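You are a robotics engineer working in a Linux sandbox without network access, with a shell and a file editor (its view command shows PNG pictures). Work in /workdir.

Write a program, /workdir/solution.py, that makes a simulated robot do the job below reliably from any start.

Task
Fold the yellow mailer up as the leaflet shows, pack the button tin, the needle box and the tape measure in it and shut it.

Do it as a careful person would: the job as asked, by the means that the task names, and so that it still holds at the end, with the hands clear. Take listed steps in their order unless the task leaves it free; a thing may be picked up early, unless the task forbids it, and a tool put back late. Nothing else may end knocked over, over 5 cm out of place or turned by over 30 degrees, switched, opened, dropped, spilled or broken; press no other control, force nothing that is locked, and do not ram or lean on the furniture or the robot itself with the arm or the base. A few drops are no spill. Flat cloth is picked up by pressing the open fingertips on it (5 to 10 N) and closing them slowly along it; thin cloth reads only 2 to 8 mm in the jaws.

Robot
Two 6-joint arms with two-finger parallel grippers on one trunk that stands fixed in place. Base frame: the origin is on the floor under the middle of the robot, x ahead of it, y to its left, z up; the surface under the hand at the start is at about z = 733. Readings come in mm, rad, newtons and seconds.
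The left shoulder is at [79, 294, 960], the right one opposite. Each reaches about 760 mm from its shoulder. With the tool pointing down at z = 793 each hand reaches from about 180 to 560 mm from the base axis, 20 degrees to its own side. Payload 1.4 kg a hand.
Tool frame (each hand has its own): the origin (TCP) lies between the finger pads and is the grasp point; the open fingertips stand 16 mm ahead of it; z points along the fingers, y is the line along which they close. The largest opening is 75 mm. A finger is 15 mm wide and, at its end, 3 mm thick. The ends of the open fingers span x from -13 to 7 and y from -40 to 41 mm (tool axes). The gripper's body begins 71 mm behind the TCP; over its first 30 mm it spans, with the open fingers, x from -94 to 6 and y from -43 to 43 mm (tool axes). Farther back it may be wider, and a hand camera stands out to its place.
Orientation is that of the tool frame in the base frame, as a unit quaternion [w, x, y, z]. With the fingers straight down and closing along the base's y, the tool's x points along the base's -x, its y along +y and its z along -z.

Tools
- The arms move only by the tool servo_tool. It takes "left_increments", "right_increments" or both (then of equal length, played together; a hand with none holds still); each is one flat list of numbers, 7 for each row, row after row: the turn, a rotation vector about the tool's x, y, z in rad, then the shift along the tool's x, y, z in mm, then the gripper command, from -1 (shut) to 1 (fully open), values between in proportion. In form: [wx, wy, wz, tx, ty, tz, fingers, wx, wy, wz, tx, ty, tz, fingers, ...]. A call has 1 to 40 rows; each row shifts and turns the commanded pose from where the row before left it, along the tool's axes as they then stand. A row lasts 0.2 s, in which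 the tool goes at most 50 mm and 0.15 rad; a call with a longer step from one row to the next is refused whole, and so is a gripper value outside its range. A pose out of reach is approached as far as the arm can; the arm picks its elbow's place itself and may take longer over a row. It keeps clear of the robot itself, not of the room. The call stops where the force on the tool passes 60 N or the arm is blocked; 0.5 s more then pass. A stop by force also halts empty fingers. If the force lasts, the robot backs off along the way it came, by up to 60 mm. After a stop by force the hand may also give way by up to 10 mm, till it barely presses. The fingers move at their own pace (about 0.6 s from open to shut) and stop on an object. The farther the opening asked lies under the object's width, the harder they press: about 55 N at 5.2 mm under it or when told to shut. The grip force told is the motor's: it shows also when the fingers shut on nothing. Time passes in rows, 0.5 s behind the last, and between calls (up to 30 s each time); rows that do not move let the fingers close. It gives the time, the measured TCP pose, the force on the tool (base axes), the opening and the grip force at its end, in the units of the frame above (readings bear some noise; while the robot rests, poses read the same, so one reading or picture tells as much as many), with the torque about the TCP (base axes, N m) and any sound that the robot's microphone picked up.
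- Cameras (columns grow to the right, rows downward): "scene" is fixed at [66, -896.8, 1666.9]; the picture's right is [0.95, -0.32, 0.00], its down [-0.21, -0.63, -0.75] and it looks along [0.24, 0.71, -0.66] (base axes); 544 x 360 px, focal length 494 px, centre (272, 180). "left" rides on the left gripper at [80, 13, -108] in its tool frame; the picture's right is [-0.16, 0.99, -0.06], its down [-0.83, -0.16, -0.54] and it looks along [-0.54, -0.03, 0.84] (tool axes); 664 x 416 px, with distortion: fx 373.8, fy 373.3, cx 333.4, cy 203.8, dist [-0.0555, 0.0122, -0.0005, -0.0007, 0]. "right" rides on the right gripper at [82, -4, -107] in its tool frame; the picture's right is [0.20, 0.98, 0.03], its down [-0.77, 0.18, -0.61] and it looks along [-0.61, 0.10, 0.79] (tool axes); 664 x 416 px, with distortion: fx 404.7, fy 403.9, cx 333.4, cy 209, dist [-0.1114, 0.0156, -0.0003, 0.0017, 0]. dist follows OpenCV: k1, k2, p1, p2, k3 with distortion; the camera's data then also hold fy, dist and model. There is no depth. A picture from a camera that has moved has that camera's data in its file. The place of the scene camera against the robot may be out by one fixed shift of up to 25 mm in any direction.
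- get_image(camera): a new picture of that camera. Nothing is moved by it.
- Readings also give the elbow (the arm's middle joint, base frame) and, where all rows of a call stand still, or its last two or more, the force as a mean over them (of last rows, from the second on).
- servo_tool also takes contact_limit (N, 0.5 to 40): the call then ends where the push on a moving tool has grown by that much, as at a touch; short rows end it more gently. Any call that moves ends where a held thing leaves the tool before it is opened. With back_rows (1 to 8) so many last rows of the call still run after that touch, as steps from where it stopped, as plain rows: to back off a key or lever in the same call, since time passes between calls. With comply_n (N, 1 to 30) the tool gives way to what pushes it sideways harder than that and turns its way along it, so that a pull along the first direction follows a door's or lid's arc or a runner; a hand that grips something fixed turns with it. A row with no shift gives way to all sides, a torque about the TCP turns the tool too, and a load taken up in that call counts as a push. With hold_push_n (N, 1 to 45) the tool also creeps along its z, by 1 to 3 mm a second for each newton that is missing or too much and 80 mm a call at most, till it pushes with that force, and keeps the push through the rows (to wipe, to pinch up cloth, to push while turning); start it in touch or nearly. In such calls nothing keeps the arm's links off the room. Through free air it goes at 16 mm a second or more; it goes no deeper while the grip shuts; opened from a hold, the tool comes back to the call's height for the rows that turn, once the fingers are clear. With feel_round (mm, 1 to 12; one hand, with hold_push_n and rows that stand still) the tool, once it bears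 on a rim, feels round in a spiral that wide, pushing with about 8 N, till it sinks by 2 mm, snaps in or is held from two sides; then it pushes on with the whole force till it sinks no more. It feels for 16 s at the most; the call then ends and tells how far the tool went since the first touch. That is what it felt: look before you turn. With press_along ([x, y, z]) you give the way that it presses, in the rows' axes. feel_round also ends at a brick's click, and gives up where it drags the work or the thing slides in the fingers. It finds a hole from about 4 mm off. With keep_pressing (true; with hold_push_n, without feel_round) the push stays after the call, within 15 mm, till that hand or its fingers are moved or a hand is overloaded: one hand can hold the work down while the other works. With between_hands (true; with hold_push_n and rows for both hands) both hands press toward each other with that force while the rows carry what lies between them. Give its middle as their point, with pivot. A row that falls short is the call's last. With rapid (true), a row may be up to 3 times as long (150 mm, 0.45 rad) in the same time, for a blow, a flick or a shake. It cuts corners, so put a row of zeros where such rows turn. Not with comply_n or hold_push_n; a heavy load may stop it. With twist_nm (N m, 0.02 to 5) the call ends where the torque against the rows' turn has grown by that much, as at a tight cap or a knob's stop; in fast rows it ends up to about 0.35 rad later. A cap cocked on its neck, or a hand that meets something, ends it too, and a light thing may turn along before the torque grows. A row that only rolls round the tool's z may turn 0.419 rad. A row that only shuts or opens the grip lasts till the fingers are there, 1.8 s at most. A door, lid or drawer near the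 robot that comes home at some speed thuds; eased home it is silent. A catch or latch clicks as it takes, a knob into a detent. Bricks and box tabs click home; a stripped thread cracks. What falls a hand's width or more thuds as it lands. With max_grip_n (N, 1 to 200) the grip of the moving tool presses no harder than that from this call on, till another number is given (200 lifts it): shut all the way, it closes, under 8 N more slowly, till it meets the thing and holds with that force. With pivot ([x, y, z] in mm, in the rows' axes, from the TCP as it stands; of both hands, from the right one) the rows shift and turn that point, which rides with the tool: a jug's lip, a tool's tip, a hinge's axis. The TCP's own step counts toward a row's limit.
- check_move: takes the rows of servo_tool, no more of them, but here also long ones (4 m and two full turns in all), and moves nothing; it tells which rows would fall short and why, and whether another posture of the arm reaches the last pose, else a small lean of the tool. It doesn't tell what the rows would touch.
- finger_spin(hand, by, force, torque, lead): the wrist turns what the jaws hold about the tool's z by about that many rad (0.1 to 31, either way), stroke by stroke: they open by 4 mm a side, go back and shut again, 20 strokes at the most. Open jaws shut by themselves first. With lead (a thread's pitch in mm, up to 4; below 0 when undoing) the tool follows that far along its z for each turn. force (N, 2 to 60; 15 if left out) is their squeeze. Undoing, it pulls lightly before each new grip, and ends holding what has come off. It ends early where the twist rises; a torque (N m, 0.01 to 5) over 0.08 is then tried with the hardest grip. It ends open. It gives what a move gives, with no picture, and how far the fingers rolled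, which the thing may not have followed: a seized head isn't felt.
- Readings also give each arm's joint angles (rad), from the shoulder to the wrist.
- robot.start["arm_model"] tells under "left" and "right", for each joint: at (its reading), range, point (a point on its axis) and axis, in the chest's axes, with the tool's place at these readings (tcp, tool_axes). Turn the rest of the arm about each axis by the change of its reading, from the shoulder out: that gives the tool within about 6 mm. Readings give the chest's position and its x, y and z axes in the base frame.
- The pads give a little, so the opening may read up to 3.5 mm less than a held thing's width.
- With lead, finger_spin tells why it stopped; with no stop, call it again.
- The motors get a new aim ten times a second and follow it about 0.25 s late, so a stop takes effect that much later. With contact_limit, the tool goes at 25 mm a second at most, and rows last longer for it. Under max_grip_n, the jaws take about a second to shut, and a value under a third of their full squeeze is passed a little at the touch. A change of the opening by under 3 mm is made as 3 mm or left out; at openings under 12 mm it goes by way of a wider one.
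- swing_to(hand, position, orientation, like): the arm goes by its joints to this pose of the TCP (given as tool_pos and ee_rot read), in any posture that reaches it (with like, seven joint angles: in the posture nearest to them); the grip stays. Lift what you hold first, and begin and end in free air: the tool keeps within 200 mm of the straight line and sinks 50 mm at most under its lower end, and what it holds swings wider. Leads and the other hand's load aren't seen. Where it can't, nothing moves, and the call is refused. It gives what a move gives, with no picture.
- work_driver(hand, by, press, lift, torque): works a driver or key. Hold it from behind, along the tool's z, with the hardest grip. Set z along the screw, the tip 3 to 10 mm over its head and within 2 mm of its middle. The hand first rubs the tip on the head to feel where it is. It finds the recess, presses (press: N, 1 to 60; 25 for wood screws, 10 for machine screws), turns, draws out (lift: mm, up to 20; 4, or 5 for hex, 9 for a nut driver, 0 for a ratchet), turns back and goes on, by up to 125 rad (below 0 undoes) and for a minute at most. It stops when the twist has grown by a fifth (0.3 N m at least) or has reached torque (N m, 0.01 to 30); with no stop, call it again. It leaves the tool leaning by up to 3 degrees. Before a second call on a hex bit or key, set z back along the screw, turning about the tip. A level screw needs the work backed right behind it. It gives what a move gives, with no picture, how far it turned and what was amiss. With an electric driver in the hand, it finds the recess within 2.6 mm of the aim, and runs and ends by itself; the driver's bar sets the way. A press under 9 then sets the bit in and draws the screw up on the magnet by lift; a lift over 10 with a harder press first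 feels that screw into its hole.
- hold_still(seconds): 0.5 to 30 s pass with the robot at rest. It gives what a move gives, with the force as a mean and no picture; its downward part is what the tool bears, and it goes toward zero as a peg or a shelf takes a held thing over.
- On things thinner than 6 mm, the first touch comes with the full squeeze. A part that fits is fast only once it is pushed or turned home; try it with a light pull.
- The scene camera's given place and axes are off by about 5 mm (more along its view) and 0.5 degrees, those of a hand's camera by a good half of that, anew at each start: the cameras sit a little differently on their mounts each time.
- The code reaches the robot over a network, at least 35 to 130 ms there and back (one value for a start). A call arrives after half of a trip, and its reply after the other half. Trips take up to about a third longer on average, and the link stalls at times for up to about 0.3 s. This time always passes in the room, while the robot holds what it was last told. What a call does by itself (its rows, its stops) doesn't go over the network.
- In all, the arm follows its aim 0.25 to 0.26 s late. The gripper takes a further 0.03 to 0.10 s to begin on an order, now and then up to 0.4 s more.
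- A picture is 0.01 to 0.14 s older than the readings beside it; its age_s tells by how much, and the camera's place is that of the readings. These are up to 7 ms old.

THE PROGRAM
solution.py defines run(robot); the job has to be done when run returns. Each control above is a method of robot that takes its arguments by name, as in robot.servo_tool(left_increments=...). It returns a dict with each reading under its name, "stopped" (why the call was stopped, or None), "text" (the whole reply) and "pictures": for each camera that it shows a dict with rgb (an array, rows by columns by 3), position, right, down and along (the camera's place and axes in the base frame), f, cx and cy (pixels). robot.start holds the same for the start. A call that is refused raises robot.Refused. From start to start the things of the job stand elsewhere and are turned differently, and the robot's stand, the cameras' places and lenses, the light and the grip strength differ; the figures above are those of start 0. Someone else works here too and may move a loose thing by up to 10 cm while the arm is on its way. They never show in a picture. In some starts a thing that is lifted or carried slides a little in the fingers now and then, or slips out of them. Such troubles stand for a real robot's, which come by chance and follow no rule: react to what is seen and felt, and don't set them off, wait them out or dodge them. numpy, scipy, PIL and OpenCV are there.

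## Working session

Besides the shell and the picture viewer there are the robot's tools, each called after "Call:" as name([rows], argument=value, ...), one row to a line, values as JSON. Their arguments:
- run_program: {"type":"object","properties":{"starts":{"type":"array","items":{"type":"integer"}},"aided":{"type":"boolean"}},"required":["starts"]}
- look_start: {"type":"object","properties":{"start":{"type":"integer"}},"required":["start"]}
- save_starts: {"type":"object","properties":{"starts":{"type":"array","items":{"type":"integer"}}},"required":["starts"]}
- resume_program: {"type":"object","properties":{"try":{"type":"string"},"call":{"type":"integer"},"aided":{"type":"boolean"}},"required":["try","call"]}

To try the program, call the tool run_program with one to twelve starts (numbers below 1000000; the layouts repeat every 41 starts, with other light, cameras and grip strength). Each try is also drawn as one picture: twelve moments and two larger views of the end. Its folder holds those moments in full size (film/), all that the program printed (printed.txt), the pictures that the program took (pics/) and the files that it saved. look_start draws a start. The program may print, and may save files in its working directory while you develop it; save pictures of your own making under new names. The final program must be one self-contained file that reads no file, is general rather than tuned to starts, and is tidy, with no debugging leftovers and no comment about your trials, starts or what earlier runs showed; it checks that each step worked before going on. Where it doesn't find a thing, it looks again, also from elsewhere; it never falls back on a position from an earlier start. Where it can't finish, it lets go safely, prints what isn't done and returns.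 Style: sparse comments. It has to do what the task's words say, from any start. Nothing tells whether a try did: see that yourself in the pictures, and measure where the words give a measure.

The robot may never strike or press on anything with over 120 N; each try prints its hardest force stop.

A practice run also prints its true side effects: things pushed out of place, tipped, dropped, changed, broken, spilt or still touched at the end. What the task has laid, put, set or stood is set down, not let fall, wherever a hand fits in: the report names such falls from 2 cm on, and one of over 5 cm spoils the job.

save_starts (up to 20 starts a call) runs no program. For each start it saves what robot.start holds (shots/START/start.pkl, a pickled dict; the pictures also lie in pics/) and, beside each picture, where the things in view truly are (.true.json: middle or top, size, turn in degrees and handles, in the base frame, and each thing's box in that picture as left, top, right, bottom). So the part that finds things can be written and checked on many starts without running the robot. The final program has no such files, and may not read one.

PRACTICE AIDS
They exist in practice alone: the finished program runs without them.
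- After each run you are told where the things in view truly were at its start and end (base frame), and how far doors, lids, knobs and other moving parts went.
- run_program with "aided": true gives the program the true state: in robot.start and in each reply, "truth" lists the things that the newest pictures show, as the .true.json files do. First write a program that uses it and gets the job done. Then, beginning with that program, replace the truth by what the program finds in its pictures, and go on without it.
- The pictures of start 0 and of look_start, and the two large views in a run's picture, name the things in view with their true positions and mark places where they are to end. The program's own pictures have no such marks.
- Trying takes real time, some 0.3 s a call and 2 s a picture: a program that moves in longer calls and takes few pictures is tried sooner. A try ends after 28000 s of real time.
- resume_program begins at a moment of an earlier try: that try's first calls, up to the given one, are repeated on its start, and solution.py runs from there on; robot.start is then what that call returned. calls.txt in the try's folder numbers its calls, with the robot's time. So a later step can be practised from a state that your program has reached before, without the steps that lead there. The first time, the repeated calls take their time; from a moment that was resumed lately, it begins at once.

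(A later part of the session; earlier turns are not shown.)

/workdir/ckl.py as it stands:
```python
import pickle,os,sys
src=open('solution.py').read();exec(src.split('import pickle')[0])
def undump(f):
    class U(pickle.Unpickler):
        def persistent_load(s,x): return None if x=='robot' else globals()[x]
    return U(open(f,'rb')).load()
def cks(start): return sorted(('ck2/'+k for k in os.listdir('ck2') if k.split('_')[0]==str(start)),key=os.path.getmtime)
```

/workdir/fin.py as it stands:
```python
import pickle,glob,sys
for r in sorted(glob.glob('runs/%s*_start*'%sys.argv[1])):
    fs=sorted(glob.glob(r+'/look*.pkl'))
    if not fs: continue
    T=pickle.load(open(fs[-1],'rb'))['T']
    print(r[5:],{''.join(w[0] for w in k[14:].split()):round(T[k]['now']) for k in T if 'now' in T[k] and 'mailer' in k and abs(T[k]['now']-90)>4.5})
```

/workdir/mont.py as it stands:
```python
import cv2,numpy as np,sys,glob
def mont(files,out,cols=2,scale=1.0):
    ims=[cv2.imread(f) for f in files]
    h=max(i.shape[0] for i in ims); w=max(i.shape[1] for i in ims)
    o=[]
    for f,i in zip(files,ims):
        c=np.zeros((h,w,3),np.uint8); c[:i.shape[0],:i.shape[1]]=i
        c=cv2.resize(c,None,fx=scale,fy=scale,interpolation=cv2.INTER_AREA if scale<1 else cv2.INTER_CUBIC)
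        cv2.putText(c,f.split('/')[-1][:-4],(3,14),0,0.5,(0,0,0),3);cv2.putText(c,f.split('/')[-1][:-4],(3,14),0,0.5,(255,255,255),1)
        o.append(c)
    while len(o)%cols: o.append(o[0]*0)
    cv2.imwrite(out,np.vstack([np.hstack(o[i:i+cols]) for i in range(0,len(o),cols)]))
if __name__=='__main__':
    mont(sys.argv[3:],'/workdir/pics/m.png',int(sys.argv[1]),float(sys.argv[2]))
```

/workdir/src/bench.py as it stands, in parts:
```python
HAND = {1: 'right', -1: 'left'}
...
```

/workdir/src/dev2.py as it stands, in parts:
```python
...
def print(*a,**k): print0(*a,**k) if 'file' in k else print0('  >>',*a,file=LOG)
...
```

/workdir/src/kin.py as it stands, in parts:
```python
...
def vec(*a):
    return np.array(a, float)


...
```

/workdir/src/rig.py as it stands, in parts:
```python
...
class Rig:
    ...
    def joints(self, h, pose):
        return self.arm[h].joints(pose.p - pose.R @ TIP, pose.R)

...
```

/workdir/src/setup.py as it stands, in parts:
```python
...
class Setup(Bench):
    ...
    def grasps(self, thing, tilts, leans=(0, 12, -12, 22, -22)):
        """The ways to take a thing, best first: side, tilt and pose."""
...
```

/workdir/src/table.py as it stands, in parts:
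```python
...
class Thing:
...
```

Call:
run_program(starts=[2,4,5,12,22,27,30,35], aided=true)

```text
start 2: the program ran to its end; ended at 1400 s after 936 calls; force stops 0; side effects: none; picture: runs/111_start2/film.png
truly, at the start (base frame, mm): yellow mailer middle [437.0, -53.0, 734.0], turned 151.0 degrees; button tin middle [419.0, -336.0, 743.0], turned -101.0 degrees; yellow mailer inside top [435.0, -57.0, 735.0], turned 151.0 degrees; needle box middle [426.0, 322.0, 742.0], turned 106.0 degrees; tape measure middle [273.0, 272.0, 742.0], turned -146.0 degrees; yellow mailer right back ear middle [289.0, -69.0, 734.0], turned to 0.0 degrees (shut 90.0, open 0.0); yellow mailer right lid wing middle [259.0, -152.0, 734.0], turned to 0.0 degrees (shut 90.0, open 0.0); yellow mailer back wall middle [394.0, -129.0, 734.0], turned to -0.0 degrees (shut 90.0, open 0.0); yellow mailer lid middle [353.0, -203.0, 734.0], turned to -0.0 degrees (shut 90.0, open 0.0); yellow mailer right outer wall middle [327.0, 8.0, 734.0], turned to -0.0 degrees (shut 90.0, open 0.0); yellow mailer right wall top middle [300.0, 23.0, 734.0], turned to 0.0 degrees (shut 90.0, open 0.0); yellow mailer right inner wall middle [273.0, 38.0, 734.0], turned to 0.0 degrees (shut 90.0, open 0.0); yellow mailer right front ear middle [373.0, 80.0, 734.0], turned to -0.0 degrees (shut 90.0, open 0.0); yellow mailer tuck flap middle [313.0, -274.0, 734.0], turned to -0.0 degrees (shut 90.0, open 0.0); yellow mailer left lid wing middle [446.0, -257.0, 734.0], turned to 0.0 degrees (shut 90.0, open 0.0); yellow mailer left back ear middle [501.0, -187.0, 734.0], turned to 0.0 degrees (shut 90.0, open 0.0)
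truly, at the end (base frame, mm): yellow mailer middle [398.0, 9.0, 734.0], turned -84.0 degrees; yellow mailer left wall top middle [387.0, 103.0, 789.0], turned to 86.2 degrees (shut 90.0, open 0.0); yellow mailer right wall top middle [409.0, -86.0, 789.0], turned to 86.9 degrees (shut 90.0, open 0.0); yellow mailer left outer wall middle [387.0, 106.0, 762.0], turned to 89.5 degrees (shut 90.0, open 0.0); yellow mailer right outer wall middle [409.0, -89.0, 762.0], turned to 89.5 degrees (shut 90.0, open 0.0); yellow mailer right lid wing middle [408.0, -78.0, 766.0], turned to 88.9 degrees (shut 90.0, open 0.0); yellow mailer left inner wall middle [388.0, 99.0, 762.0], turned to 93.0 degrees (shut 90.0, open 0.0); yellow mailer right inner wall middle [408.0, -82.0, 762.0], turned to 92.4 degrees (shut 90.0, open 0.0); yellow mailer lid middle [399.0, 9.0, 787.0], turned to 91.4 degrees (shut 90.0, open 0.0); yellow mailer front wall middle [339.0, 2.0, 761.0], turned to 89.4 degrees (shut 90.0, open 0.0); yellow mailer tuck flap middle [342.0, 2.0, 760.0], turned to 88.1 degrees (shut 90.0, open 0.0); yellow mailer back wall middle [456.0, 15.0, 762.0], turned to 90.9 degrees (shut 90.0, open 0.0)
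truly, parts that move: yellow mailer right back ear turns from 90 (shut) to 0 (open) degrees: 0 at the start, 0 to 154.6 on the way, 89.5 at the end; yellow mailer right lid wing turns from 90 (shut) to 0 (open) degrees: 0 at the start, -3.1 to 149.2 on the way, 88.9 at the end; yellow mailer back wall turns from 90 (shut) to 0 (open) degrees: -0 at the start, -0 to 91.8 on the way, 90.9 at the end; yellow mailer lid turns from 90 (shut) to 0 (open) degrees: -0 at the start, -2.5 to 91.4 on the way, 91.4 at the end; yellow mailer right outer wall turns from 90 (shut) to 0 (open) degrees: -0 at the start, -0 to 90.5 on the way, 89.5 at the end; yellow mailer right wall top turns from 90 (shut) to 0 (open) degrees: 0 at the start, 0 to 99.2 on the way, 86.9 at the end; yellow mailer right inner wall turns from 90 (shut) to 0 (open) degrees: 0 at the start, 0 to 108.8 on the way, 92.4 at the end; yellow mailer right front ear turns from 90 (shut) to 0 (open) degrees: -0 at the start, -28 to 156.4 on the way, 89.5 at the end

start 4: the program ran to its end; ended at 2014 s after 1302 calls; force stops 0; side effects: mk box left back ear is still touched; mk box right inner is still touched; picture: runs/111_start4/film.png
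truly, at the start (base frame, mm): yellow mailer middle [360.0, 58.0, 727.0], turned -43.0 degrees; button tin middle [295.0, 305.0, 737.0], turned -67.0 degrees; yellow mailer inside top [363.0, 61.0, 729.0], turned -43.0 degrees; needle box middle [454.0, 328.0, 736.0], turned 26.0 degrees; tape measure middle [537.0, -203.0, 735.0], turned -159.0 degrees; yellow mailer left back ear middle [330.0, 203.0, 727.0], turned to 0.0 degrees (shut 90.0, open 0.0); yellow mailer front wall middle [301.0, -5.0, 727.0], turned to 0.0 degrees (shut 90.0, open 0.0); yellow mailer right front ear middle [390.0, -87.0, 727.0], turned to -0.0 degrees (shut 90.0, open 0.0); yellow mailer left lid wing middle [400.0, 258.0, 727.0], turned to 0.0 degrees (shut 90.0, open 0.0); yellow mailer left wall top middle [245.0, 166.0, 727.0], turned to 0.0 degrees (shut 90.0, open 0.0); yellow mailer left outer wall middle [268.0, 145.0, 727.0], turned to -0.0 degrees (shut 90.0, open 0.0); yellow mailer left inner wall middle [223.0, 186.0, 727.0], turned to 0.0 degrees (shut 90.0, open 0.0); yellow mailer right outer wall middle [452.0, -28.0, 727.0], turned to -0.0 degrees (shut 90.0, open 0.0); yellow mailer back wall middle [419.0, 122.0, 727.0], turned to -0.0 degrees (shut 90.0, open 0.0); yellow mailer right wall top middle [474.0, -49.0, 727.0], turned to 0.0 degrees (shut 90.0, open 0.0); yellow mailer lid middle [477.0, 183.0, 727.0], turned to -0.0 degrees (shut 90.0, open 0.0)
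truly, at the end (base frame, mm): yellow mailer middle [404.0, -8.0, 728.0], turned -90.0 degrees; yellow mailer inside top [408.0, -8.0, 729.0], turned -90.0 degrees; needle box middle [400.0, 381.0, 736.0], turned 13.0 degrees; tape measure middle [390.0, -391.0, 735.0], turned 174.0 degrees; yellow mailer right outer wall middle [404.0, -106.0, 756.0], turned to 90.2 degrees (shut 90.0, open 0.0); yellow mailer right inner wall middle [404.0, -99.0, 760.0], turned to 116.2 degrees (shut 90.0, open 0.0); yellow mailer left back ear middle [435.0, 87.0, 753.0], turned to 88.7 degrees (shut 90.0, open 0.0); yellow mailer right front ear middle [369.0, -103.0, 757.0], turned to 89.7 degrees (shut 90.0, open 0.0); yellow mailer right wall top middle [404.0, -103.0, 785.0], turned to 61.0 degrees (shut 90.0, open 0.0); yellow mailer left outer wall middle [403.0, 118.0, 728.0], turned to 0.9 degrees (shut 90.0, open 0.0); yellow mailer left front ear middle [368.0, 88.0, 756.0], turned to 87.5 degrees (shut 90.0, open 0.0); yellow mailer left wall top middle [403.0, 148.0, 728.0], turned to -0.0 degrees (shut 90.0, open 0.0); yellow mailer left lid wing middle [463.0, 100.0, 841.0], turned to 0.0 degrees (shut 90.0, open 0.0); yellow mailer left inner wall middle [403.0, 179.0, 728.0], turned to -0.0 degrees (shut 90.0, open 0.0); yellow mailer back wall middle [462.0, -8.0, 756.0], turned to 91.6 degrees (shut 90.0, open 0.0); yellow mailer front wall middle [342.0, -9.0, 755.0], turned to 85.0 degrees (shut 90.0, open 0.0)
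truly, parts that move: yellow mailer left back ear turns from 90 (shut) to 0 (open) degrees: 0 at the start, 0 to 154.1 on the way, 88.7 at the end; yellow mailer front wall turns from 90 (shut) to 0 (open) degrees: 0 at the start, 0 to 145.5 on the way, 85 at the end; yellow mailer right front ear turns from 90 (shut) to 0 (open) degrees: -0 at the start, -25.7 to 152.4 on the way, 89.7 at the end; yellow mailer left lid wing turns from 90 (shut) to 0 (open) degrees: 0 at the start, 0 to 0 on the way, 0 at the end; yellow mailer left wall top turns from 90 (shut) to 0 (open) degrees: 0 at the start, 0 to 0 on the way, -0 at the end; yellow mailer left outer wall turns from 90 (shut) to 0 (open) degrees: -0 at the start, -0 to 5 on the way, 0.9 at the end; yellow mailer left inner wall turns from 90 (shut) to 0 (open) degrees: 0 at the start, 0 to 0 on the way, -0 at the end; yellow mailer right outer wall turns from 90 (shut) to 0 (open) degrees: -0 at the start, -0 to 90.5 on the way, 90.2 at the end

start 5: the program ran to its end; ended at 1387 s after 898 calls; force stops 0; side effects: none; picture: runs/111_start5/film.png
truly, at the start (base frame, mm): yellow mailer middle [391.0, -244.0, 727.0], turned 21.0 degrees; button tin middle [266.0, 151.0, 737.0], turned 96.0 degrees; yellow mailer inside top [389.0, -241.0, 728.0], turned 21.0 degrees; needle box middle [343.0, 87.0, 735.0], turned 140.0 degrees; tape measure middle [327.0, -454.0, 735.0], turned 141.0 degrees; yellow mailer left wall top middle [245.0, -301.0, 727.0], turned to 0.0 degrees (shut 90.0, open 0.0); yellow mailer left outer wall middle [273.0, -290.0, 727.0], turned to -0.0 degrees (shut 90.0, open 0.0); yellow mailer left inner wall middle [216.0, -312.0, 727.0], turned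 to 0.0 degrees (shut 90.0, open 0.0); yellow mailer tuck flap middle [300.0, -9.0, 727.0], turned to -0.0 degrees (shut 90.0, open 0.0); yellow mailer left front ear middle [309.0, -367.0, 727.0], turned to -0.0 degrees (shut 90.0, open 0.0); yellow mailer left back ear middle [247.0, -208.0, 727.0], turned to 0.0 degrees (shut 90.0, open 0.0); yellow mailer lid middle [329.0, -84.0, 727.0], turned to -0.0 degrees (shut 90.0, open 0.0); yellow mailer left lid wing middle [229.0, -122.0, 727.0], turned to 0.0 degrees (shut 90.0, open 0.0); yellow mailer front wall middle [422.0, -325.0, 727.0], turned to 0.0 degrees (shut 90.0, open 0.0); yellow mailer right lid wing middle [428.0, -44.0, 727.0], turned to 0.0 degrees (shut 90.0, open 0.0); yellow mailer back wall middle [360.0, -163.0, 727.0], turned to -0.0 degrees (shut 90.0, open 0.0)
truly, at the end (base frame, mm): yellow mailer middle [410.0, 8.0, 727.0], turned -85.0 degrees; yellow mailer right wall top middle [419.0, -87.0, 782.0], turned to 85.8 degrees (shut 90.0, open 0.0); yellow mailer left wall top middle [401.0, 103.0, 782.0], turned to 88.2 degrees (shut 90.0, open 0.0); yellow mailer right outer wall middle [419.0, -90.0, 755.0], turned to 89.5 degrees (shut 90.0, open 0.0); yellow mailer right lid wing middle [419.0, -79.0, 759.0], turned to 88.9 degrees (shut 90.0, open 0.0); yellow mailer left outer wall middle [401.0, 106.0, 755.0], turned to 89.5 degrees (shut 90.0, open 0.0); yellow mailer right inner wall middle [419.0, -83.0, 755.0], turned to 93.4 degrees (shut 90.0, open 0.0); yellow mailer left inner wall middle [402.0, 99.0, 755.0], turned to 91.0 degrees (shut 90.0, open 0.0); yellow mailer lid middle [411.0, 8.0, 780.0], turned to 91.5 degrees (shut 90.0, open 0.0); yellow mailer front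 wall middle [351.0, 3.0, 754.0], turned to 89.4 degrees (shut 90.0, open 0.0); yellow mailer tuck flap middle [354.0, 3.0, 753.0], turned to 88.0 degrees (shut 90.0, open 0.0); yellow mailer back wall middle [469.0, 14.0, 755.0], turned to 90.8 degrees (shut 90.0, open 0.0); leaflet middle [741.0, -47.0, 858.0], turned -88.0 degrees
truly, parts that move: yellow mailer left wall top turns from 90 (shut) to 0 (open) degrees: 0 at the start, 0 to 99.6 on the way, 88.2 at the end; yellow mailer left outer wall turns from 90 (shut) to 0 (open) degrees: -0 at the start, -0 to 90.5 on the way, 89.5 at the end; yellow mailer left inner wall turns from 90 (shut) to 0 (open) degrees: 0 at the start, 0 to 106.2 on the way, 91 at the end; yellow mailer tuck flap turns from 90 (shut) to 0 (open) degrees: -0 at the start, -0.4 to 121.4 on the way, 88 at the end; yellow mailer left front ear turns from 90 (shut) to 0 (open) degrees: -0 at the start, -26.2 to 146.9 on the way, 89.5 at the end; yellow mailer left back ear turns from 90 (shut) to 0 (open) degrees: 0 at the start, 0 to 149.9 on the way, 89.5 at the end; yellow mailer lid turns from 90 (shut) to 0 (open) degrees: -0 at the start, -4.7 to 91.5 on the way, 91.5 at the end; yellow mailer left lid wing turns from 90 (shut) to 0 (open) degrees: 0 at the start, -0.6 to 148.5 on the way, 88.9 at the end

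start 12: the program ran to its end; ended at 1649 s after 884 calls; force stops 0; side effects: none; picture: runs/111_start12/film.png
truly, at the start (base frame, mm): yellow mailer middle [499.0, 86.0, 732.0], turned 155.0 degrees; button tin middle [461.0, -224.0, 742.0], turned 86.0 degrees; yellow mailer inside top [497.0, 83.0, 734.0], turned 155.0 degrees; needle box middle [349.0, 367.0, 741.0], turned -175.0 degrees; tape measure middle [507.0, 291.0, 740.0], turned 138.0 degrees; yellow mailer right lid wing middle [330.0, -26.0, 732.0], turned to 0.0 degrees (shut 90.0, open 0.0); yellow mailer right front ear middle [424.0, 214.0, 732.0], turned to -0.0 degrees (shut 90.0, open 0.0); yellow mailer right back ear middle [354.0, 59.0, 732.0], turned to 0.0 degrees (shut 90.0, open 0.0); yellow mailer right inner wall middle [329.0, 164.0, 732.0], turned to 0.0 degrees (shut 90.0, open 0.0); yellow mailer right wall top middle [356.0, 152.0, 732.0], turned to 0.0 degrees (shut 90.0, open 0.0); yellow mailer lid middle [428.0, -70.0, 732.0], turned to -0.0 degrees (shut 90.0, open 0.0); yellow mailer tuck flap middle [394.0, -143.0, 732.0], turned to -0.0 degrees (shut 90.0, open 0.0); yellow mailer right outer wall middle [384.0, 139.0, 732.0], turned to -0.0 degrees (shut 90.0, open 0.0); yellow mailer back wall middle [463.0, 8.0, 732.0], turned to -0.0 degrees (shut 90.0, open 0.0); yellow mailer front wall middle [535.0, 165.0, 732.0], turned to 0.0 degrees (shut 90.0, open 0.0); yellow mailer left lid wing middle [525.0, -115.0, 732.0], turned to 0.0 degrees (shut 90.0, open 0.0)
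truly, at the end (base frame, mm): yellow mailer middle [424.0, -12.0, 732.0], turned -89.0 degrees; button tin middle [420.0, -389.0, 742.0], turned 60.0 degrees; yellow mailer inside top [428.0, -12.0, 734.0], turned -89.0 degrees; needle box middle [416.0, 381.0, 741.0], turned -166.0 degrees; yellow mailer left front ear middle [388.0, 87.0, 759.0], turned to 79.1 degrees (shut 90.0, open 0.0); yellow mailer left inner wall middle [421.0, 168.0, 757.0], turned to -0.3 degrees (shut 90.0, open 0.0); yellow mailer right wall top middle [426.0, -107.0, 787.0], turned to 84.6 degrees (shut 90.0, open 0.0); yellow mailer left lid wing middle [484.0, 96.0, 846.0], turned to 0.0 degrees (shut 90.0, open 0.0); yellow mailer right front ear middle [392.0, -108.0, 759.0], turned to 89.5 degrees (shut 90.0, open 0.0); yellow mailer right lid wing middle [487.0, -118.0, 846.0], turned to 0.0 degrees (shut 90.0, open 0.0); yellow mailer left wall top middle [421.0, 144.0, 739.0], turned to 32.3 degrees (shut 90.0, open 0.0); yellow mailer right outer wall middle [426.0, -111.0, 760.0], turned to 89.5 degrees (shut 90.0, open 0.0); yellow mailer left outer wall middle [422.0, 114.0, 735.0], turned to 5.0 degrees (shut 90.0, open 0.0); yellow mailer right inner wall middle [426.0, -104.0, 761.0], turned to 94.6 degrees (shut 90.0, open 0.0); yellow mailer left back ear middle [456.0, 84.0, 759.0], turned to 89.4 degrees (shut 90.0, open 0.0); yellow mailer front wall middle [365.0, -13.0, 759.0], turned to 88.9 degrees (shut 90.0, open 0.0)
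truly, parts that move: yellow mailer right lid wing turns from 90 (shut) to 0 (open) degrees: 0 at the start, 0 to 0 on the way, 0 at the end; yellow mailer right front ear turns from 90 (shut) to 0 (open) degrees: -0 at the start, -27.9 to 149 on the way, 89.5 at the end; yellow mailer right back ear turns from 90 (shut) to 0 (open) degrees: 0 at the start, 0 to 148.4 on the way, 89.7 at the end; yellow mailer right inner wall turns from 90 (shut) to 0 (open) degrees: 0 at the start, 0 to 109.1 on the way, 94.6 at the end; yellow mailer right wall top turns from 90 (shut) to 0 (open) degrees: 0 at the start, -0.1 to 99.3 on the way, 84.6 at the end; yellow mailer lid turns from 90 (shut) to 0 (open) degrees: -0 at the start, -0.7 to -0 on the way, -0.2 at the end; yellow mailer tuck flap turns from 90 (shut) to 0 (open) degrees: -0 at the start, -0.1 to -0 on the way, 0 at the end; yellow mailer right outer wall turns from 90 (shut) to 0 (open) degrees: -0 at the start, -0 to 90.5 on the way, 89.5 at the end

start 22: the program ran to its end; ended at 1864 s after 1137 calls; force stops 0; side effects: none; picture: runs/111_start22/film.png
truly, at the start (base frame, mm): yellow mailer middle [429.0, -126.0, 722.0], turned 98.0 degrees; button tin middle [391.0, -496.0, 732.0], turned -140.0 degrees; yellow mailer inside top [425.0, -127.0, 724.0], turned 98.0 degrees; needle box middle [481.0, 166.0, 731.0], turned -175.0 degrees; tape measure middle [600.0, 104.0, 730.0], turned 55.0 degrees; yellow mailer left back ear middle [362.0, -258.0, 722.0], turned to 0.0 degrees (shut 90.0, open 0.0); yellow mailer back wall middle [343.0, -139.0, 722.0], turned to -0.0 degrees (shut 90.0, open 0.0); yellow mailer left lid wing middle [273.0, -257.0, 722.0], turned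 to 0.0 degrees (shut 90.0, open 0.0); yellow mailer lid middle [259.0, -151.0, 722.0], turned to -0.0 degrees (shut 90.0, open 0.0); yellow mailer left outer wall middle [447.0, -251.0, 722.0], turned to -0.0 degrees (shut 90.0, open 0.0); yellow mailer left wall top middle [451.0, -281.0, 722.0], turned to 0.0 degrees (shut 90.0, open 0.0); yellow mailer left inner wall middle [456.0, -311.0, 722.0], turned to 0.0 degrees (shut 90.0, open 0.0); yellow mailer tuck flap middle [179.0, -163.0, 722.0], turned to -0.0 degrees (shut 90.0, open 0.0); yellow mailer right lid wing middle [242.0, -45.0, 722.0], turned to 0.0 degrees (shut 90.0, open 0.0); yellow mailer right back ear middle [327.0, -19.0, 722.0], turned to 0.0 degrees (shut 90.0, open 0.0); yellow mailer left front ear middle [531.0, -233.0, 722.0], turned to -0.0 degrees (shut 90.0, open 0.0)
truly, at the end (base frame, mm): yellow mailer middle [433.0, 18.0, 722.0], turned -90.0 degrees; yellow mailer left wall top middle [433.0, 113.0, 777.0], turned to 85.9 degrees (shut 90.0, open 0.0); yellow mailer right wall top middle [433.0, -77.0, 778.0], turned to 85.7 degrees (shut 90.0, open 0.0); yellow mailer left lid wing middle [430.0, 106.0, 764.0], turned to 88.9 degrees (shut 90.0, open 0.0); yellow mailer right lid wing middle [430.0, -69.0, 764.0], turned to 88.6 degrees (shut 90.0, open 0.0); yellow mailer left outer wall middle [433.0, 117.0, 750.0], turned to 89.5 degrees (shut 90.0, open 0.0); yellow mailer right outer wall middle [433.0, -80.0, 750.0], turned to 89.5 degrees (shut 90.0, open 0.0); yellow mailer lid middle [434.0, 18.0, 784.0], turned to 82.2 degrees (shut 90.0, open 0.0); yellow mailer tuck flap middle [377.0, 18.0, 767.0], turned to 96.2 degrees (shut 90.0, open 0.0); yellow mailer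 front wall middle [373.0, 18.0, 749.0], turned to 89.5 degrees (shut 90.0, open 0.0); yellow mailer back wall middle [491.0, 18.0, 750.0], turned to 90.8 degrees (shut 90.0, open 0.0); leaflet middle [795.0, -233.0, 853.0], turned -96.0 degrees
truly, parts that move: yellow mailer left back ear turns from 90 (shut) to 0 (open) degrees: 0 at the start, 0 to 153.2 on the way, 89.5 at the end; yellow mailer back wall turns from 90 (shut) to 0 (open) degrees: -0 at the start, -0 to 91.4 on the way, 90.8 at the end; yellow mailer left lid wing turns from 90 (shut) to 0 (open) degrees: 0 at the start, -0.1 to 152 on the way, 88.9 at the end; yellow mailer lid turns from 90 (shut) to 0 (open) degrees: -0 at the start, -2.8 to 91.5 on the way, 82.2 at the end; yellow mailer left outer wall turns from 90 (shut) to 0 (open) degrees: -0 at the start, -0 to 90.5 on the way, 89.5 at the end; yellow mailer left wall top turns from 90 (shut) to 0 (open) degrees: 0 at the start, 0 to 99.7 on the way, 85.9 at the end; yellow mailer left inner wall turns from 90 (shut) to 0 (open) degrees: 0 at the start, 0 to 99.9 on the way, 93.3 at the end; yellow mailer tuck flap turns from 90 (shut) to 0 (open) degrees: -0 at the start, -0.4 to 129.8 on the way, 96.2 at the end

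start 27: the program ran to its end; ended at 843 s after 637 calls; force stops 0; side effects: mk needles broken; picture: runs/111_start27/film.png
truly, at the start (base frame, mm): yellow mailer middle [291.0, -103.0, 736.0], turned -62.0 degrees; button tin middle [499.0, -263.0, 746.0], turned -15.0 degrees; yellow mailer inside top [294.0, -101.0, 737.0], turned -62.0 degrees; needle box middle [460.0, 247.0, 744.0], turned -91.0 degrees; tape measure middle [238.0, 278.0, 744.0], turned -82.0 degrees; yellow mailer left back ear middle [308.0, 44.0, 736.0], turned to 0.0 degrees (shut 90.0, open 0.0); yellow mailer left lid wing middle [392.0, 74.0, 736.0], turned to 0.0 degrees (shut 90.0, open 0.0); yellow mailer back wall middle [367.0, -61.0, 736.0], turned to -0.0 degrees (shut 90.0, open 0.0); yellow mailer right outer wall middle [351.0, -214.0, 736.0], turned to -0.0 degrees (shut 90.0, open 0.0); yellow mailer front wall middle [215.0, -144.0, 736.0], turned to 0.0 degrees (shut 90.0, open 0.0); yellow mailer left inner wall middle [202.0, 62.0, 736.0], turned to 0.0 degrees (shut 90.0, open 0.0); yellow mailer left wall top middle [216.0, 35.0, 736.0], turned to 0.0 degrees (shut 90.0, open 0.0); yellow mailer right back ear middle [423.0, -168.0, 736.0], turned to 0.0 degrees (shut 90.0, open 0.0); yellow mailer left outer wall middle [231.0, 8.0, 736.0], turned to -0.0 degrees (shut 90.0, open 0.0); yellow mailer right wall top middle [366.0, -241.0, 736.0], turned to 0.0 degrees (shut 90.0, open 0.0); yellow mailer right front ear middle [274.0, -250.0, 736.0], turned to -0.0 degrees (shut 90.0, open 0.0)
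truly, at the end (base frame, mm): yellow mailer middle [291.0, -103.0, 736.0], turned -62.0 degrees; button tin middle [409.0, -376.0, 746.0], turned -33.0 degrees; yellow mailer inside top [294.0, -101.0, 737.0], turned -62.0 degrees; needle box middle [464.0, 246.0, 744.0], turned -99.0 degrees; tape measure middle [393.0, 396.0, 744.0], turned 16.0 degrees; yellow mailer right front ear middle [274.0, -250.0, 736.0], turned to -0.0 degrees (shut 90.0, open 0.0); yellow mailer front wall middle [215.0, -144.0, 736.0], turned to 0.0 degrees (shut 90.0, open 0.0); yellow mailer right outer wall middle [351.0, -214.0, 736.0], turned to -0.0 degrees (shut 90.0, open 0.0); yellow mailer left inner wall middle [202.0, 62.0, 736.0], turned to 0.0 degrees (shut 90.0, open 0.0); yellow mailer right wall top middle [366.0, -241.0, 736.0], turned to 0.0 degrees (shut 90.0, open 0.0); yellow mailer left wall top middle [216.0, 35.0, 736.0], turned to 0.0 degrees (shut 90.0, open 0.0); yellow mailer left back ear middle [308.0, 44.0, 736.0], turned to 0.0 degrees (shut 90.0, open 0.0); yellow mailer right inner wall middle [380.0, -267.0, 736.0], turned to 0.0 degrees (shut 90.0, open 0.0); yellow mailer left outer wall middle [231.0, 8.0, 736.0], turned to -0.0 degrees (shut 90.0, open 0.0); yellow mailer right back ear middle [423.0, -168.0, 736.0], turned to 0.0 degrees (shut 90.0, open 0.0); yellow mailer left lid wing middle [392.0, 74.0, 736.0], turned to 0.0 degrees (shut 90.0, open 0.0)
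truly, parts that move: yellow mailer left back ear turns from 90 (shut) to 0 (open) degrees: 0 at the start, 0 to 0 on the way, 0 at the end; yellow mailer left lid wing turns from 90 (shut) to 0 (open) degrees: 0 at the start, 0 to 0 on the way, 0 at the end; yellow mailer back wall turns from 90 (shut) to 0 (open) degrees: -0 at the start, -0 to -0 on the way, -0 at the end; yellow mailer right outer wall turns from 90 (shut) to 0 (open) degrees: -0 at the start, -0 to -0 on the way, -0 at the end; yellow mailer front wall turns from 90 (shut) to 0 (open) degrees: 0 at the start, 0 to 0 on the way, 0 at the end; yellow mailer left inner wall turns from 90 (shut) to 0 (open) degrees: 0 at the start, 0 to 0 on the way, 0 at the end; yellow mailer left wall top turns from 90 (shut) to 0 (open) degrees: 0 at the start, 0 to 0 on the way, 0 at the end; yellow mailer right back ear turns from 90 (shut) to 0 (open) degrees: 0 at the start, 0 to 0 on the way, 0 at the end

start 30: the program ran to its end; ended at 1300 s after 838 calls; force stops 0; side effects: none; picture: runs/111_start30/film.png
truly, at the start (base frame, mm): yellow mailer middle [315.0, -256.0, 722.0], turned -30.0 degrees; button tin middle [236.0, -499.0, 733.0], turned -155.0 degrees; yellow mailer inside top [317.0, -253.0, 723.0], turned -30.0 degrees; needle box middle [351.0, 75.0, 730.0], turned 158.0 degrees; tape measure middle [580.0, 183.0, 730.0], turned -157.0 degrees; yellow mailer right front ear middle [377.0, -390.0, 722.0], turned to -0.0 degrees (shut 90.0, open 0.0); yellow mailer left lid wing middle [308.0, -53.0, 722.0], turned to 0.0 degrees (shut 90.0, open 0.0); yellow mailer front wall middle [271.0, -331.0, 722.0], turned to 0.0 degrees (shut 90.0, open 0.0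); yellow mailer left back ear middle [252.0, -122.0, 722.0], turned to 0.0 degrees (shut 90.0, open 0.0); yellow mailer right outer wall middle [424.0, -319.0, 722.0], turned to -0.0 degrees (shut 90.0, open 0.0); yellow mailer right wall top middle [450.0, -334.0, 722.0], turned to 0.0 degrees (shut 90.0, open 0.0); yellow mailer right inner wall middle [477.0, -350.0, 722.0], turned to 0.0 degrees (shut 90.0, open 0.0); yellow mailer lid middle [400.0, -107.0, 722.0], turned to -0.0 degrees (shut 90.0, open 0.0); yellow mailer tuck flap middle [441.0, -37.0, 722.0], turned to -0.0 degrees (shut 90.0, open 0.0); yellow mailer left wall top middle [179.0, -178.0, 722.0], turned to -0.0 degrees (shut 90.0, open 0.0); yellow mailer back wall middle [358.0, -181.0, 722.0], turned to -0.0 degrees (shut 90.0, open 0.0)
truly, at the end (base frame, mm): yellow mailer middle [422.0, 5.0, 722.0], turned -85.0 degrees; yellow mailer left wall top middle [414.0, 100.0, 777.0], turned to 89.5 degrees (shut 90.0, open 0.0); yellow mailer right wall top middle [431.0, -90.0, 777.0], turned to 81.5 degrees (shut 90.0, open 0.0); yellow mailer left outer wall middle [413.0, 103.0, 749.0], turned to 89.5 degrees (shut 90.0, open 0.0); yellow mailer left inner wall middle [414.0, 96.0, 750.0], turned to 89.7 degrees (shut 90.0, open 0.0); yellow mailer right outer wall middle [431.0, -93.0, 749.0], turned to 89.6 degrees (shut 90.0, open 0.0); yellow mailer right lid wing middle [430.0, -82.0, 754.0], turned to 88.9 degrees (shut 90.0, open 0.0); yellow mailer right inner wall middle [430.0, -86.0, 751.0], turned to 97.6 degrees (shut 90.0, open 0.0); yellow mailer lid middle [422.0, 5.0, 774.0], turned to 91.0 degrees (shut 90.0, open 0.0); yellow mailer front wall middle [363.0, -1.0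, 749.0], turned to 89.1 degrees (shut 90.0, open 0.0); yellow mailer tuck flap middle [366.0, 0.0, 748.0], turned to 88.6 degrees (shut 90.0, open 0.0); yellow mailer back wall middle [480.0, 10.0, 749.0], turned to 91.4 degrees (shut 90.0, open 0.0); leaflet middle [755.0, -119.0, 853.0], turned -88.0 degrees
truly, parts that move: yellow mailer right front ear turns from 90 (shut) to 0 (open) degrees: -0 at the start, -25.8 to 149.6 on the way, 89.5 at the end; yellow mailer left lid wing turns from 90 (shut) to 0 (open) degrees: 0 at the start, -0.6 to 149.6 on the way, 88.9 at the end; yellow mailer front wall turns from 90 (shut) to 0 (open) degrees: 0 at the start, 0 to 145.5 on the way, 89.1 at the end; yellow mailer left back ear turns from 90 (shut) to 0 (open) degrees: 0 at the start, 0 to 151.3 on the way, 89.5 at the end; yellow mailer right outer wall turns from 90 (shut) to 0 (open) degrees: -0 at the start, -0 to 90.5 on the way, 89.6 at the end; yellow mailer right wall top turns from 90 (shut) to 0 (open) degrees: 0 at the start, 0 to 98.8 on the way, 81.5 at the end; yellow mailer right inner wall turns from 90 (shut) to 0 (open) degrees: 0 at the start, 0 to 109.4 on the way, 97.6 at the end; yellow mailer lid turns from 90 (shut) to 0 (open) degrees: -0 at the start, -2.2 to 91 on the way, 91 at the end

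start 35: the program ran to its end; ended at 1341 s after 866 calls; force stops 0; side effects: none; picture: runs/111_start35/film.png
truly, at the start (base frame, mm): yellow mailer middle [376.0, -92.0, 740.0], turned 91.0 degrees; button tin middle [399.0, 216.0, 749.0], turned -26.0 degrees; yellow mailer inside top [372.0, -92.0, 741.0], turned 91.0 degrees; tape measure middle [493.0, -341.0, 747.0], turned -30.0 degrees; yellow mailer right inner wall middle [374.0, 95.0, 740.0], turned to 0.0 degrees (shut 90.0, open 0.0); yellow mailer right wall top middle [374.0, 65.0, 740.0], turned to 0.0 degrees (shut 90.0, open 0.0); yellow mailer right outer wall middle [374.0, 34.0, 740.0], turned to -0.0 degrees (shut 90.0, open 0.0); yellow mailer right back ear middle [289.0, 28.0, 740.0], turned to 0.0 degrees (shut 90.0, open 0.0); yellow mailer back wall middle [289.0, -93.0, 740.0], turned to -0.0 degrees (shut 90.0, open 0.0); yellow mailer left back ear middle [292.0, -214.0, 740.0], turned to 0.0 degrees (shut 90.0, open 0.0); yellow mailer right front ear middle [460.0, 30.0, 740.0], turned to -0.0 degrees (shut 90.0, open 0.0); yellow mailer left outer wall middle [377.0, -218.0, 740.0], turned to -0.0 degrees (shut 90.0, open 0.0); yellow mailer lid middle [204.0, -94.0, 740.0], turned to -0.0 degrees (shut 90.0, open 0.0); yellow mailer left lid wing middle [204.0, -201.0, 740.0], turned to 0.0 degrees (shut 90.0, open 0.0); yellow mailer left wall top middle [378.0, -249.0, 740.0], turned to 0.0 degrees (shut 90.0, open 0.0); yellow mailer left inner wall middle [378.0, -279.0, 740.0], turned to 0.0 degrees (shut 90.0, open 0.0)
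truly, at the end (base frame, mm): yellow mailer middle [410.0, 13.0, 740.0], turned -86.0 degrees; yellow mailer left wall top middle [403.0, 108.0, 795.0], turned to 83.9 degrees (shut 90.0, open 0.0); yellow mailer right wall top middle [417.0, -82.0, 795.0], turned to 84.4 degrees (shut 90.0, open 0.0); yellow mailer left outer wall middle [402.0, 111.0, 768.0], turned to 89.5 degrees (shut 90.0, open 0.0); yellow mailer left inner wall middle [403.0, 104.0, 769.0], turned to 95.3 degrees (shut 90.0, open 0.0); yellow mailer right outer wall middle [417.0, -85.0, 768.0], turned to 89.5 degrees (shut 90.0, open 0.0); yellow mailer right lid wing middle [416.0, -74.0, 773.0], turned to 88.9 degrees (shut 90.0, open 0.0); yellow mailer right inner wall middle [417.0, -78.0, 769.0], turned to 94.8 degrees (shut 90.0, open 0.0); yellow mailer lid middle [410.0, 13.0, 793.0], turned to 91.0 degrees (shut 90.0, open 0.0); yellow mailer front wall middle [350.0, 9.0, 767.0], turned to 89.1 degrees (shut 90.0, open 0.0); yellow mailer tuck flap middle [353.0, 9.0, 766.0], turned to 88.6 degrees (shut 90.0, open 0.0); yellow mailer back wall middle [468.0, 18.0, 768.0], turned to 91.3 degrees (shut 90.0, open 0.0)
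truly, parts that move: yellow mailer right inner wall turns from 90 (shut) to 0 (open) degrees: 0 at the start, 0 to 109.4 on the way, 94.8 at the end; yellow mailer right wall top turns from 90 (shut) to 0 (open) degrees: 0 at the start, 0 to 98.8 on the way, 84.4 at the end; yellow mailer right outer wall turns from 90 (shut) to 0 (open) degrees: -0 at the start, -0 to 90.5 on the way, 89.5 at the end; yellow mailer right back ear turns from 90 (shut) to 0 (open) degrees: 0 at the start, 0 to 150.9 on the way, 89.5 at the end; yellow mailer back wall turns from 90 (shut) to 0 (open) degrees: -0 at the start, -0 to 91.4 on the way, 91.3 at the end; yellow mailer left back ear turns from 90 (shut) to 0 (open) degrees: 0 at the start, 0 to 152.1 on the way, 89.5 at the end; yellow mailer right front ear turns from 90 (shut) to 0 (open) degrees: -0 at the start, -23.6 to 147.7 on the way, 89.5 at the end; yellow mailer left outer wall turns from 90 (shut) to 0 (open) degrees: -0 at the start, -0 to 90.5 on the way, 89.5 at the end
```

```bash
cd /workdir && cat ov.sh; sh ov.sh 111; python3 fin.py 111
```

```text
# overview of the newest run (or run $1)
n=${1:-$(ls runs | tail -1 | cut -c1-3)}; for d in runs/${n}_start*; do echo "== $d $(grep '^CK' $d/log.txt | awk '{printf "%s:%s ",$2,$NF}') $(tail -1 $d/log.txt)"; grep -E '>>|Error|  !' $d/log.txt | grep -v -E "heard: [a-z ,]*click|held thing left" | cut -c1-${2:-150} | head -${3:-10}; done
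== runs/111_start12 0:50 1:156 2:206 3:240 4:263 5:310 6:351 7:380 8:414 9:436 10:524  real 2826s
  >> trouble: the left side wall does not lock
  >> trouble: the left side wall does not lock
  >> trouble: the left side wall does not lock
== runs/111_start2 0:50 1:217 2:267 3:289 4:312 5:359 6:400 7:430 8:462 9:484 10:566 11:646 12:684 13:718 14:762 15:791 16:820 17:859 18:936  real 2039s
== runs/111_start22 0:50 1:140 2:190 3:212 4:235 5:282 6:323 7:352 8:384 9:406 10:486 11:562 12:599 13:632 14:664 15:693 16:722 17:779  real 2561s
  >> trouble: the lid does not stay shut
  >> trouble: the lid does not stay shut
  >> trouble: the lid does not stay shut
== runs/111_start27 0:50  real 717s
  ! 112 ['heard: crack']
  >> trouble: the needle box cannot be picked up
  >> trouble: the needle box cannot be picked up
  >> trouble: the needle box cannot be picked up
== runs/111_start30 0:50 1:114 2:164 3:186 4:209 5:256 6:297 7:325 8:357 9:379 10:468 11:547 12:585 13:621 14:657 15:686 16:715 17:754 18:838  real 2107s
== runs/111_start35 0:50 1:129 2:179 3:201 4:224 5:271 6:312 7:340 8:372 9:394 10:483 11:575 12:613 13:661 14:694 15:723 16:752 17:791 18:866  real 2030s
== runs/111_start4 0:50 1:147 2:197 3:219 4:242 5:289 6:330 7:357 8:390 9:412  real 3540s
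  >> trouble: the right side wall does not lock
  >> trouble: the right side wall does not lock
== runs/111_start5 0:50 1:161 2:211 3:233 4:256 5:303 6:344 7:373 8:406 9:428 10:517 11:612 12:648 13:682 14:717 15:746 16:775 17:814 18:898  real 2075s
111_start12 {'riw': 96, 'rwt': 85, 'tf': 0, 'rlw': 0, 'l': 0, 'llw': 0, 'lfe': 79, 'low': 2, 'lwt': 32, 'liw': 0}
111_start2 {}
111_start22 {'l': 82, 'tf': 96}
111_start30 {'rwt': 82, 'riw': 98}
111_start35 {'riw': 95, 'rwt': 84, 'lwt': 84, 'liw': 95}
111_start4 {'low': 0, 'lwt': 0, 'liw': 0, 'fw': 85, 'llw': 0, 'l': -4, 'row': 41, 'tf': 0, 'riw': 75, 'rbe': 82, 'rwt': 44, 'rlw': 0}
111_start5 {}
```

```bash
cd /workdir; cut -c1-150 runs/111_start27/log.txt | sed -n '8,24p'; sed -n '104,114p' runs/111_start27/calls.txt | cut -c1-150; for s in 4 12; do echo == $s; awk -v a="^CK $([ $s = 4 ] && echo 9 || echo 10)" '$0~a{f=1} f' runs/111_start$s/log.txt | grep -v 'held thing\|resync' | sed 's/ [rl] e(.*//' | cut -c1-130 | head -$([ $s = 4 ] && echo 22 || echo 10); done
```

```text
  97   tape measure (398,384,733) seen (403,386,733,0) true(385,390,744,16,0)
 102   needle box (460,232,733) seen (463,235,733,84) true(452,241,744,-91,0)
 106   needle box (463,235,733) seen (462,235,735,85) true(452,241,744,-91,0)
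  ! 112 ['heard: crack']
 118   needle box (463,235,733) seen (462,237,733,84) true(450,241,744,-94,0)
 122   needle box (462,237,733) seen (462,238,736,80) true(450,241,744,-94,0)
 131   needle box (462,237,733) seen (465,234,733,84) true(452,241,744,-94,0)
 135   needle box (465,234,733) seen None true(452,241,744,-94,0)
 141   needle box (465,234,733) seen (464,233,733,84) true(452,241,744,-94,0)
 145   needle box (464,233,733) seen None true(452,241,744,-94,0)
 176   needle box (460,236,733) seen (463,237,733,80) true(452,241,744,-94,0)
 180   needle box (463,237,733) seen (463,239,736,79) true(452,241,744,-94,0)
 192   needle box (463,237,733) seen (462,231,733,84) true(451,240,744,-99,0)
 196   needle box (462,231,733) seen (463,230,735,84) true(451,240,744,-99,0)
 204   needle box (462,231,733) seen (467,235,733,84) true(455,240,744,-94,0)
 208   needle box (467,235,733) seen None true(455,240,744,-94,0)
  >> trouble: the needle box cannot be picked up
104 135.7 s servo_tool
105 136.8 s hold_still
106 136.8 s get_image
107 138.1 s servo_tool
108 138.9 s servo_tool
109 139.7 s servo_tool
110 140.5 s servo_tool
111 141.2 s servo_tool
112 145.2 s servo_tool
113 146.9 s servo_tool
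114 148.5 s servo_tool
== 4
CK 9 sweep_front_ear -1 call 412
 417  639s look_round 927 0.89: f=86~86 b=~39 box(403,0,-91) err(1,0,-1)
 424  651s fold_side 377 0.85: b=92 Ro=~-0 Rt=~0 Ri=~0 box(403,-2,-90) err(1,2,0)
 434  675s fold_side 352 0.86: Ro=~54 Rt=39~43 Ri=11~6 box(403,-3,-89) err(-2,1,0)
      bear 0.0
 477  740s fold_side 361 0.87: Ro=~54 Rt=45~55 Ri=66~56 LbE=88 box(402,-4,-89) err(-1,3,0)
      bear 1.4
 511  792s fold_side 349 0.85: Ro=~54 Rt=45~55 Ri=66~58 box(402,-6,-90) err(1,0,0)
      bear 1.8
 554  858s fold_side 348 0.84: Ro=~54 Rt=45~54 Ri=67~58 box(401,-5,-89) err(-1,1,0)
      bear 0.0
 596  925s fold_side 361 0.87: Ro=~54 Rt=45~62 Ri=68~51 box(400,-7,-88) err(0,1,0)
      bear 0.0
 638  990s fold_side 369 0.87: lid=-5 Ro=~54 Rt=45~61 Ri=69~54 box(400,-9,-89) err(-1,0,0)
      bear 0.0
 676 1046s fold_side 352 0.86: Ro=~54 Rt=46~60 Ri=71~56 box(400,-9,-89) err(0,0,0)
      bear 1.7
 713 1104s fold_side 352 0.83: Ro=~55 Rt=45~65 Ri=73~53 box(396,-7,-90) err(0,0,0)
      bear 2.1
 750 1161s fold_side 359 0.84: Ro=~54 Rt=45~66 Ri=73~53 box(395,-6,-91) err(-1,1,0)
      bear 0.9
  >> trouble: the right side wall does not lock
== 12
CK 10 fold_side 1 call 524
 531  841s look_round 905 0.89: f=90~91 b=~91 Ro=90 Ri=99 RbE=90 box(402,-4,-87) err(1,0,0)
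 536  849s fold_side 365 0.80: Lo=0~-0 Lt=0~1 Li=-0~0 box(401,-3,-88) err(0,-1,0)
 546  874s fold_side 359 0.84: Lo=~-0 Lt=29~18 Li=-1~12 box(401,-4,-88) err(0,-2,0)
 556  898s fold_side 364 0.86: Lo=~-0 Lt=29~19 Li=-0~12 box(401,-4,-88) err(0,-1,0)
 566  923s fold_side 342 0.83: Lo=-0~-0 Lt=29~18 Li=-0~12 box(401,-5,-88) err(0,-1,0)
 576  947s fold_side 338 0.82: Lo=-0~-0 Lt=30~22 Li=-0~9 box(400,-6,-88) err(0,-1,0)
 586  972s fold_side 351 0.83: Lo=-0~-1 Lt=30~21 Li=-0~10 box(400,-7,-88) err(-1,-1,0)
 596  996s fold_side 351 0.85: Lo=-0~-0 Lt=30~21 Li=-0~10 box(399,-7,-88) err(-1,-1,0)
 606 1020s fold_side 345 0.81: Lo=-0~-1 Lt=30~21 Li=-0~10 box(400,-8,-88) err(-1,-1,0)
```

```bash
cd /workdir && python3 -c "
from mont import mont
mont(['runs/111_start27/s%04d.png'%n for n in (102,106,122,135)],'pics/m.png',2,.8)"; python3 - <<'E'
import sys;sys.path.insert(0,'/workdir')
from ckl import *
j=undump(cks(27)[-1])[0];t=Thing('needle box',vec(463,235,733),84);j.things['needle box']=t;j.things['tape measure'].p=vec(400,386,733)
for k,(s,tilt,pose) in zip(range(3),j.grasps(t,(20,30,10,40,0,-10))): print(s,tilt,pose.p.round(),pose.R.round(2).tolist(),np.degrees(j.rig.joints(HAND[s],pose)[0]).round())
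E
```

```text
-1 20 [463. 235. 739.] [[0.1, 0.99, -0.04], [0.93, -0.1, -0.34], [-0.34, 0.0, -0.94]] [  4.  45.  94.  43.  70. -88.]
-1 20 [463. 235. 739.] [[-0.1, -0.99, 0.04], [-0.93, 0.1, 0.34], [-0.34, 0.0, -0.94]] [ 10.  46.  93.  46. 110.  98.]
-1 30 [463. 235. 739.] [[0.09, 0.99, -0.05], [0.86, -0.1, -0.5], [-0.5, 0.0, -0.87]] [ -0.  47.  93.  45.  60. -93.]
```

View /workdir/pics/m.png

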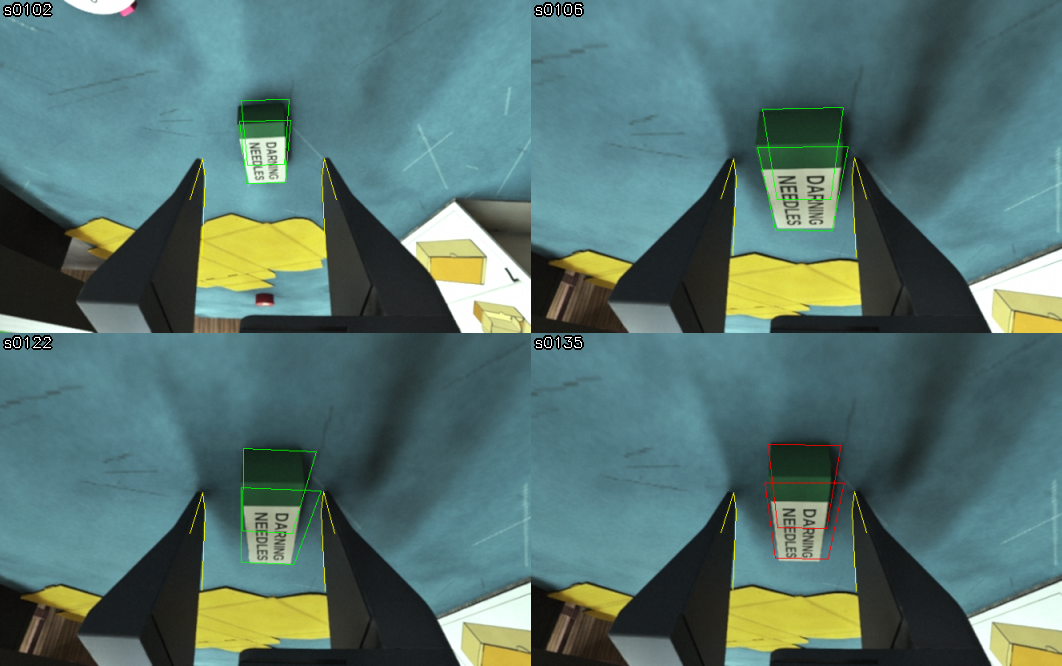

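```bash
cd /workdir && grep -h "sweep_front_ear.*fE=" runs/1{09,11}_start*/log.txt | grep -o "[LR]fE=[0-9]*~[0-9]*" | tr '\n' ' '; echo; grep "LfE" runs/111_start12/log.txt | head -5 | cut -c1-150; grep -h "fold_side.*o=[0-9]*~5" runs/1{09,11}_start*/log.txt | grep -o "[LR]t=[0-9]*~[0-9]* [LR]i=[0-9]*" | grep -v "i=[67][0-9]" | tr '\n' ';'; echo; grep -H tuck_in runs/111*/log.txt | cut -c10-170; cat src/kin.py | sed -n 1,40p
```

```text
RfE=93~93 LfE=92~92 RfE=88~88 LfE=91~91 RfE=89~89 LfE=90~89 RfE=91~91 LfE=94~94 RfE=90~90 LfE=93~93 RfE=91~90 LfE=89~89 RfE=88~88 LfE=89~89 RfE=91~91 LfE=88~87 RfE=87~87 LfE=92~92 RfE=87~88 LfE=86~85 RfE=92~91 LfE=89~88 RfE=90~90 LfE=89~89 RfE=88~88 LfE=92~92 RfE=87~87 LfE=89~89 RfE=90~89 LfE=89~89 RfE=93~93 LfE=86~86 
 378  569s look_round 741 0.77: f=87~87 b=~40 RfE=-13 LfE=-13 box(433,0,-88) err(1,0,1)
 419  639s look_round 833 0.86: f=87~87 LfE=-13~-13 box(407,0,-89) err(2,0,0)
 432  671s sweep_front_ear 329 0.88: LfE=86~85 box(408,0,-89) err(2,0,1) r e(0,-1,-2) P(0,0,-18) g2
 524  832s fold_side: f=90 LfE=74 box(411,0,-89) err(10,4,-1) l e(-2,-14,-14) P(0,0,0) g36
 649 1110s look_round 752 0.75: f=89~89 b=~90 LfE=75 box(403,-5,-88) err(1,0,0)
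Rt=50~50 Ri=2;Lt=46~48 Li=2;Lt=43~47 Li=2;Rt=43~42 Ri=2;Lt=46~47 Li=2;Rt=36~36 Ri=2;Lt=46~47 Li=2;Rt=47~42 Ri=2;Lt=46~49 Li=2;Rt=37~39 Ri=2;Lt=46~46 Li=2;Rt=46~44 Ri=2;Lt=44~44 Li=2;Rt=36~39 Ri=2;Lt=43~44 Li=2;Rt=44~43 Ri=2;Lt=49~51 Li=2;Rt=44~43 Ri=2;Lt=32~15 Li=;Lt=47~47 Li=2;Rt=43~46 Ri=2;Lt=44~45 Li=2;Rt=45~46 Ri=2;Lt=47~50 Li=2;Rt=46~44 Ri=2;Lt=47~49 Li=2;Rt=39~43 Ri=11;Rt=37~40 Ri=2;Lt=46~47 Li=2;
start2/log.txt: 901 1348s tuck_in 109 0.77: lid=58~57 tuck=110~110 box(410,3,-86) err(0,-1,0) r e(1,-3,-2) P(0,6,-3) g40 l e(-2,5,0) P(1,-5,-1) g0
start22/log.txt: 822 1293s tuck_in 109 0.74: lid=55~54 tuck=123~118 box(403,-3,-88) err(2,-3,0) r e(2,1,-1) P(-2,7,-5) g38 l e(-1,3,2) P(-2,-5,-1) g0
start30/log.txt: 798 1240s tuck_in 101 0.74: lid=55~55 tuck=118~118 box(415,-3,-87) err(1,-4,0) r e(4,-2,-3) P(-2,3,-4) g38 l e(-1,1,0) P(-1,-1,0) g0
start35/log.txt: 834 1288s tuck_in 95 0.64: lid=56~50 tuck=112~115 box(407,0,-88) err(0,-4,0) r e(1,-1,-1) P(-1,7,-3) g38 l e(-2,5,2) P(1,-3,-1) g0
start5/log.txt: 858 1327s tuck_in 179 0.91: lid=57~56 tuck=113~140 box(416,1,-87) err(0,-3,0) r e(1,-1,-1) P(0,5,-1) g40 l e(-2,4,0) P(0,-5,0) g0
import copy
from collections import namedtuple
from contextlib import suppress

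import cv2
import numpy as np
from scipy.optimize import least_squares
from scipy.spatial.transform import Rotation as Rot

HANDS = ('left', 'right')
SIDE = {'left': 1.0, 'right': -1.0}
DOWN = np.diag([-1.0, 1.0, -1.0])
LOW = np.array([-2.583, -1.536, 0.035, -1.536, 0.035, -2.059])
HIGH = np.array([3.019, 2.059, 3.054, 1.536, 3.107, 2.059])
FLANGE = np.array([[0.0, 0, 1], [0, 1, 0], [-1, 0, 0]])
FORE, FORE_LEAN = np.hypot(245, 60), np.arctan2(60, 245)


def vec(*a):
    return np.array(a, float)


def unit(v):
    return np.asarray(v, float) / np.linalg.norm(v)


def rx(deg):
    c, s = np.cos(np.radians(deg)), np.sin(np.radians(deg))
    return np.array([[1, 0, 0], [0, c, -s], [0, s, c]])


def ry(deg):
    c, s = np.cos(np.radians(deg)), np.sin(np.radians(deg))
    return np.array([[c, 0, s], [0, 1, 0], [-s, 0, c]])


def rz(deg):
    c, s = np.cos(np.radians(deg)), np.sin(np.radians(deg))
    return np.array([[c, -s, 0], [s, c, 0], [0, 0, 1]])
```

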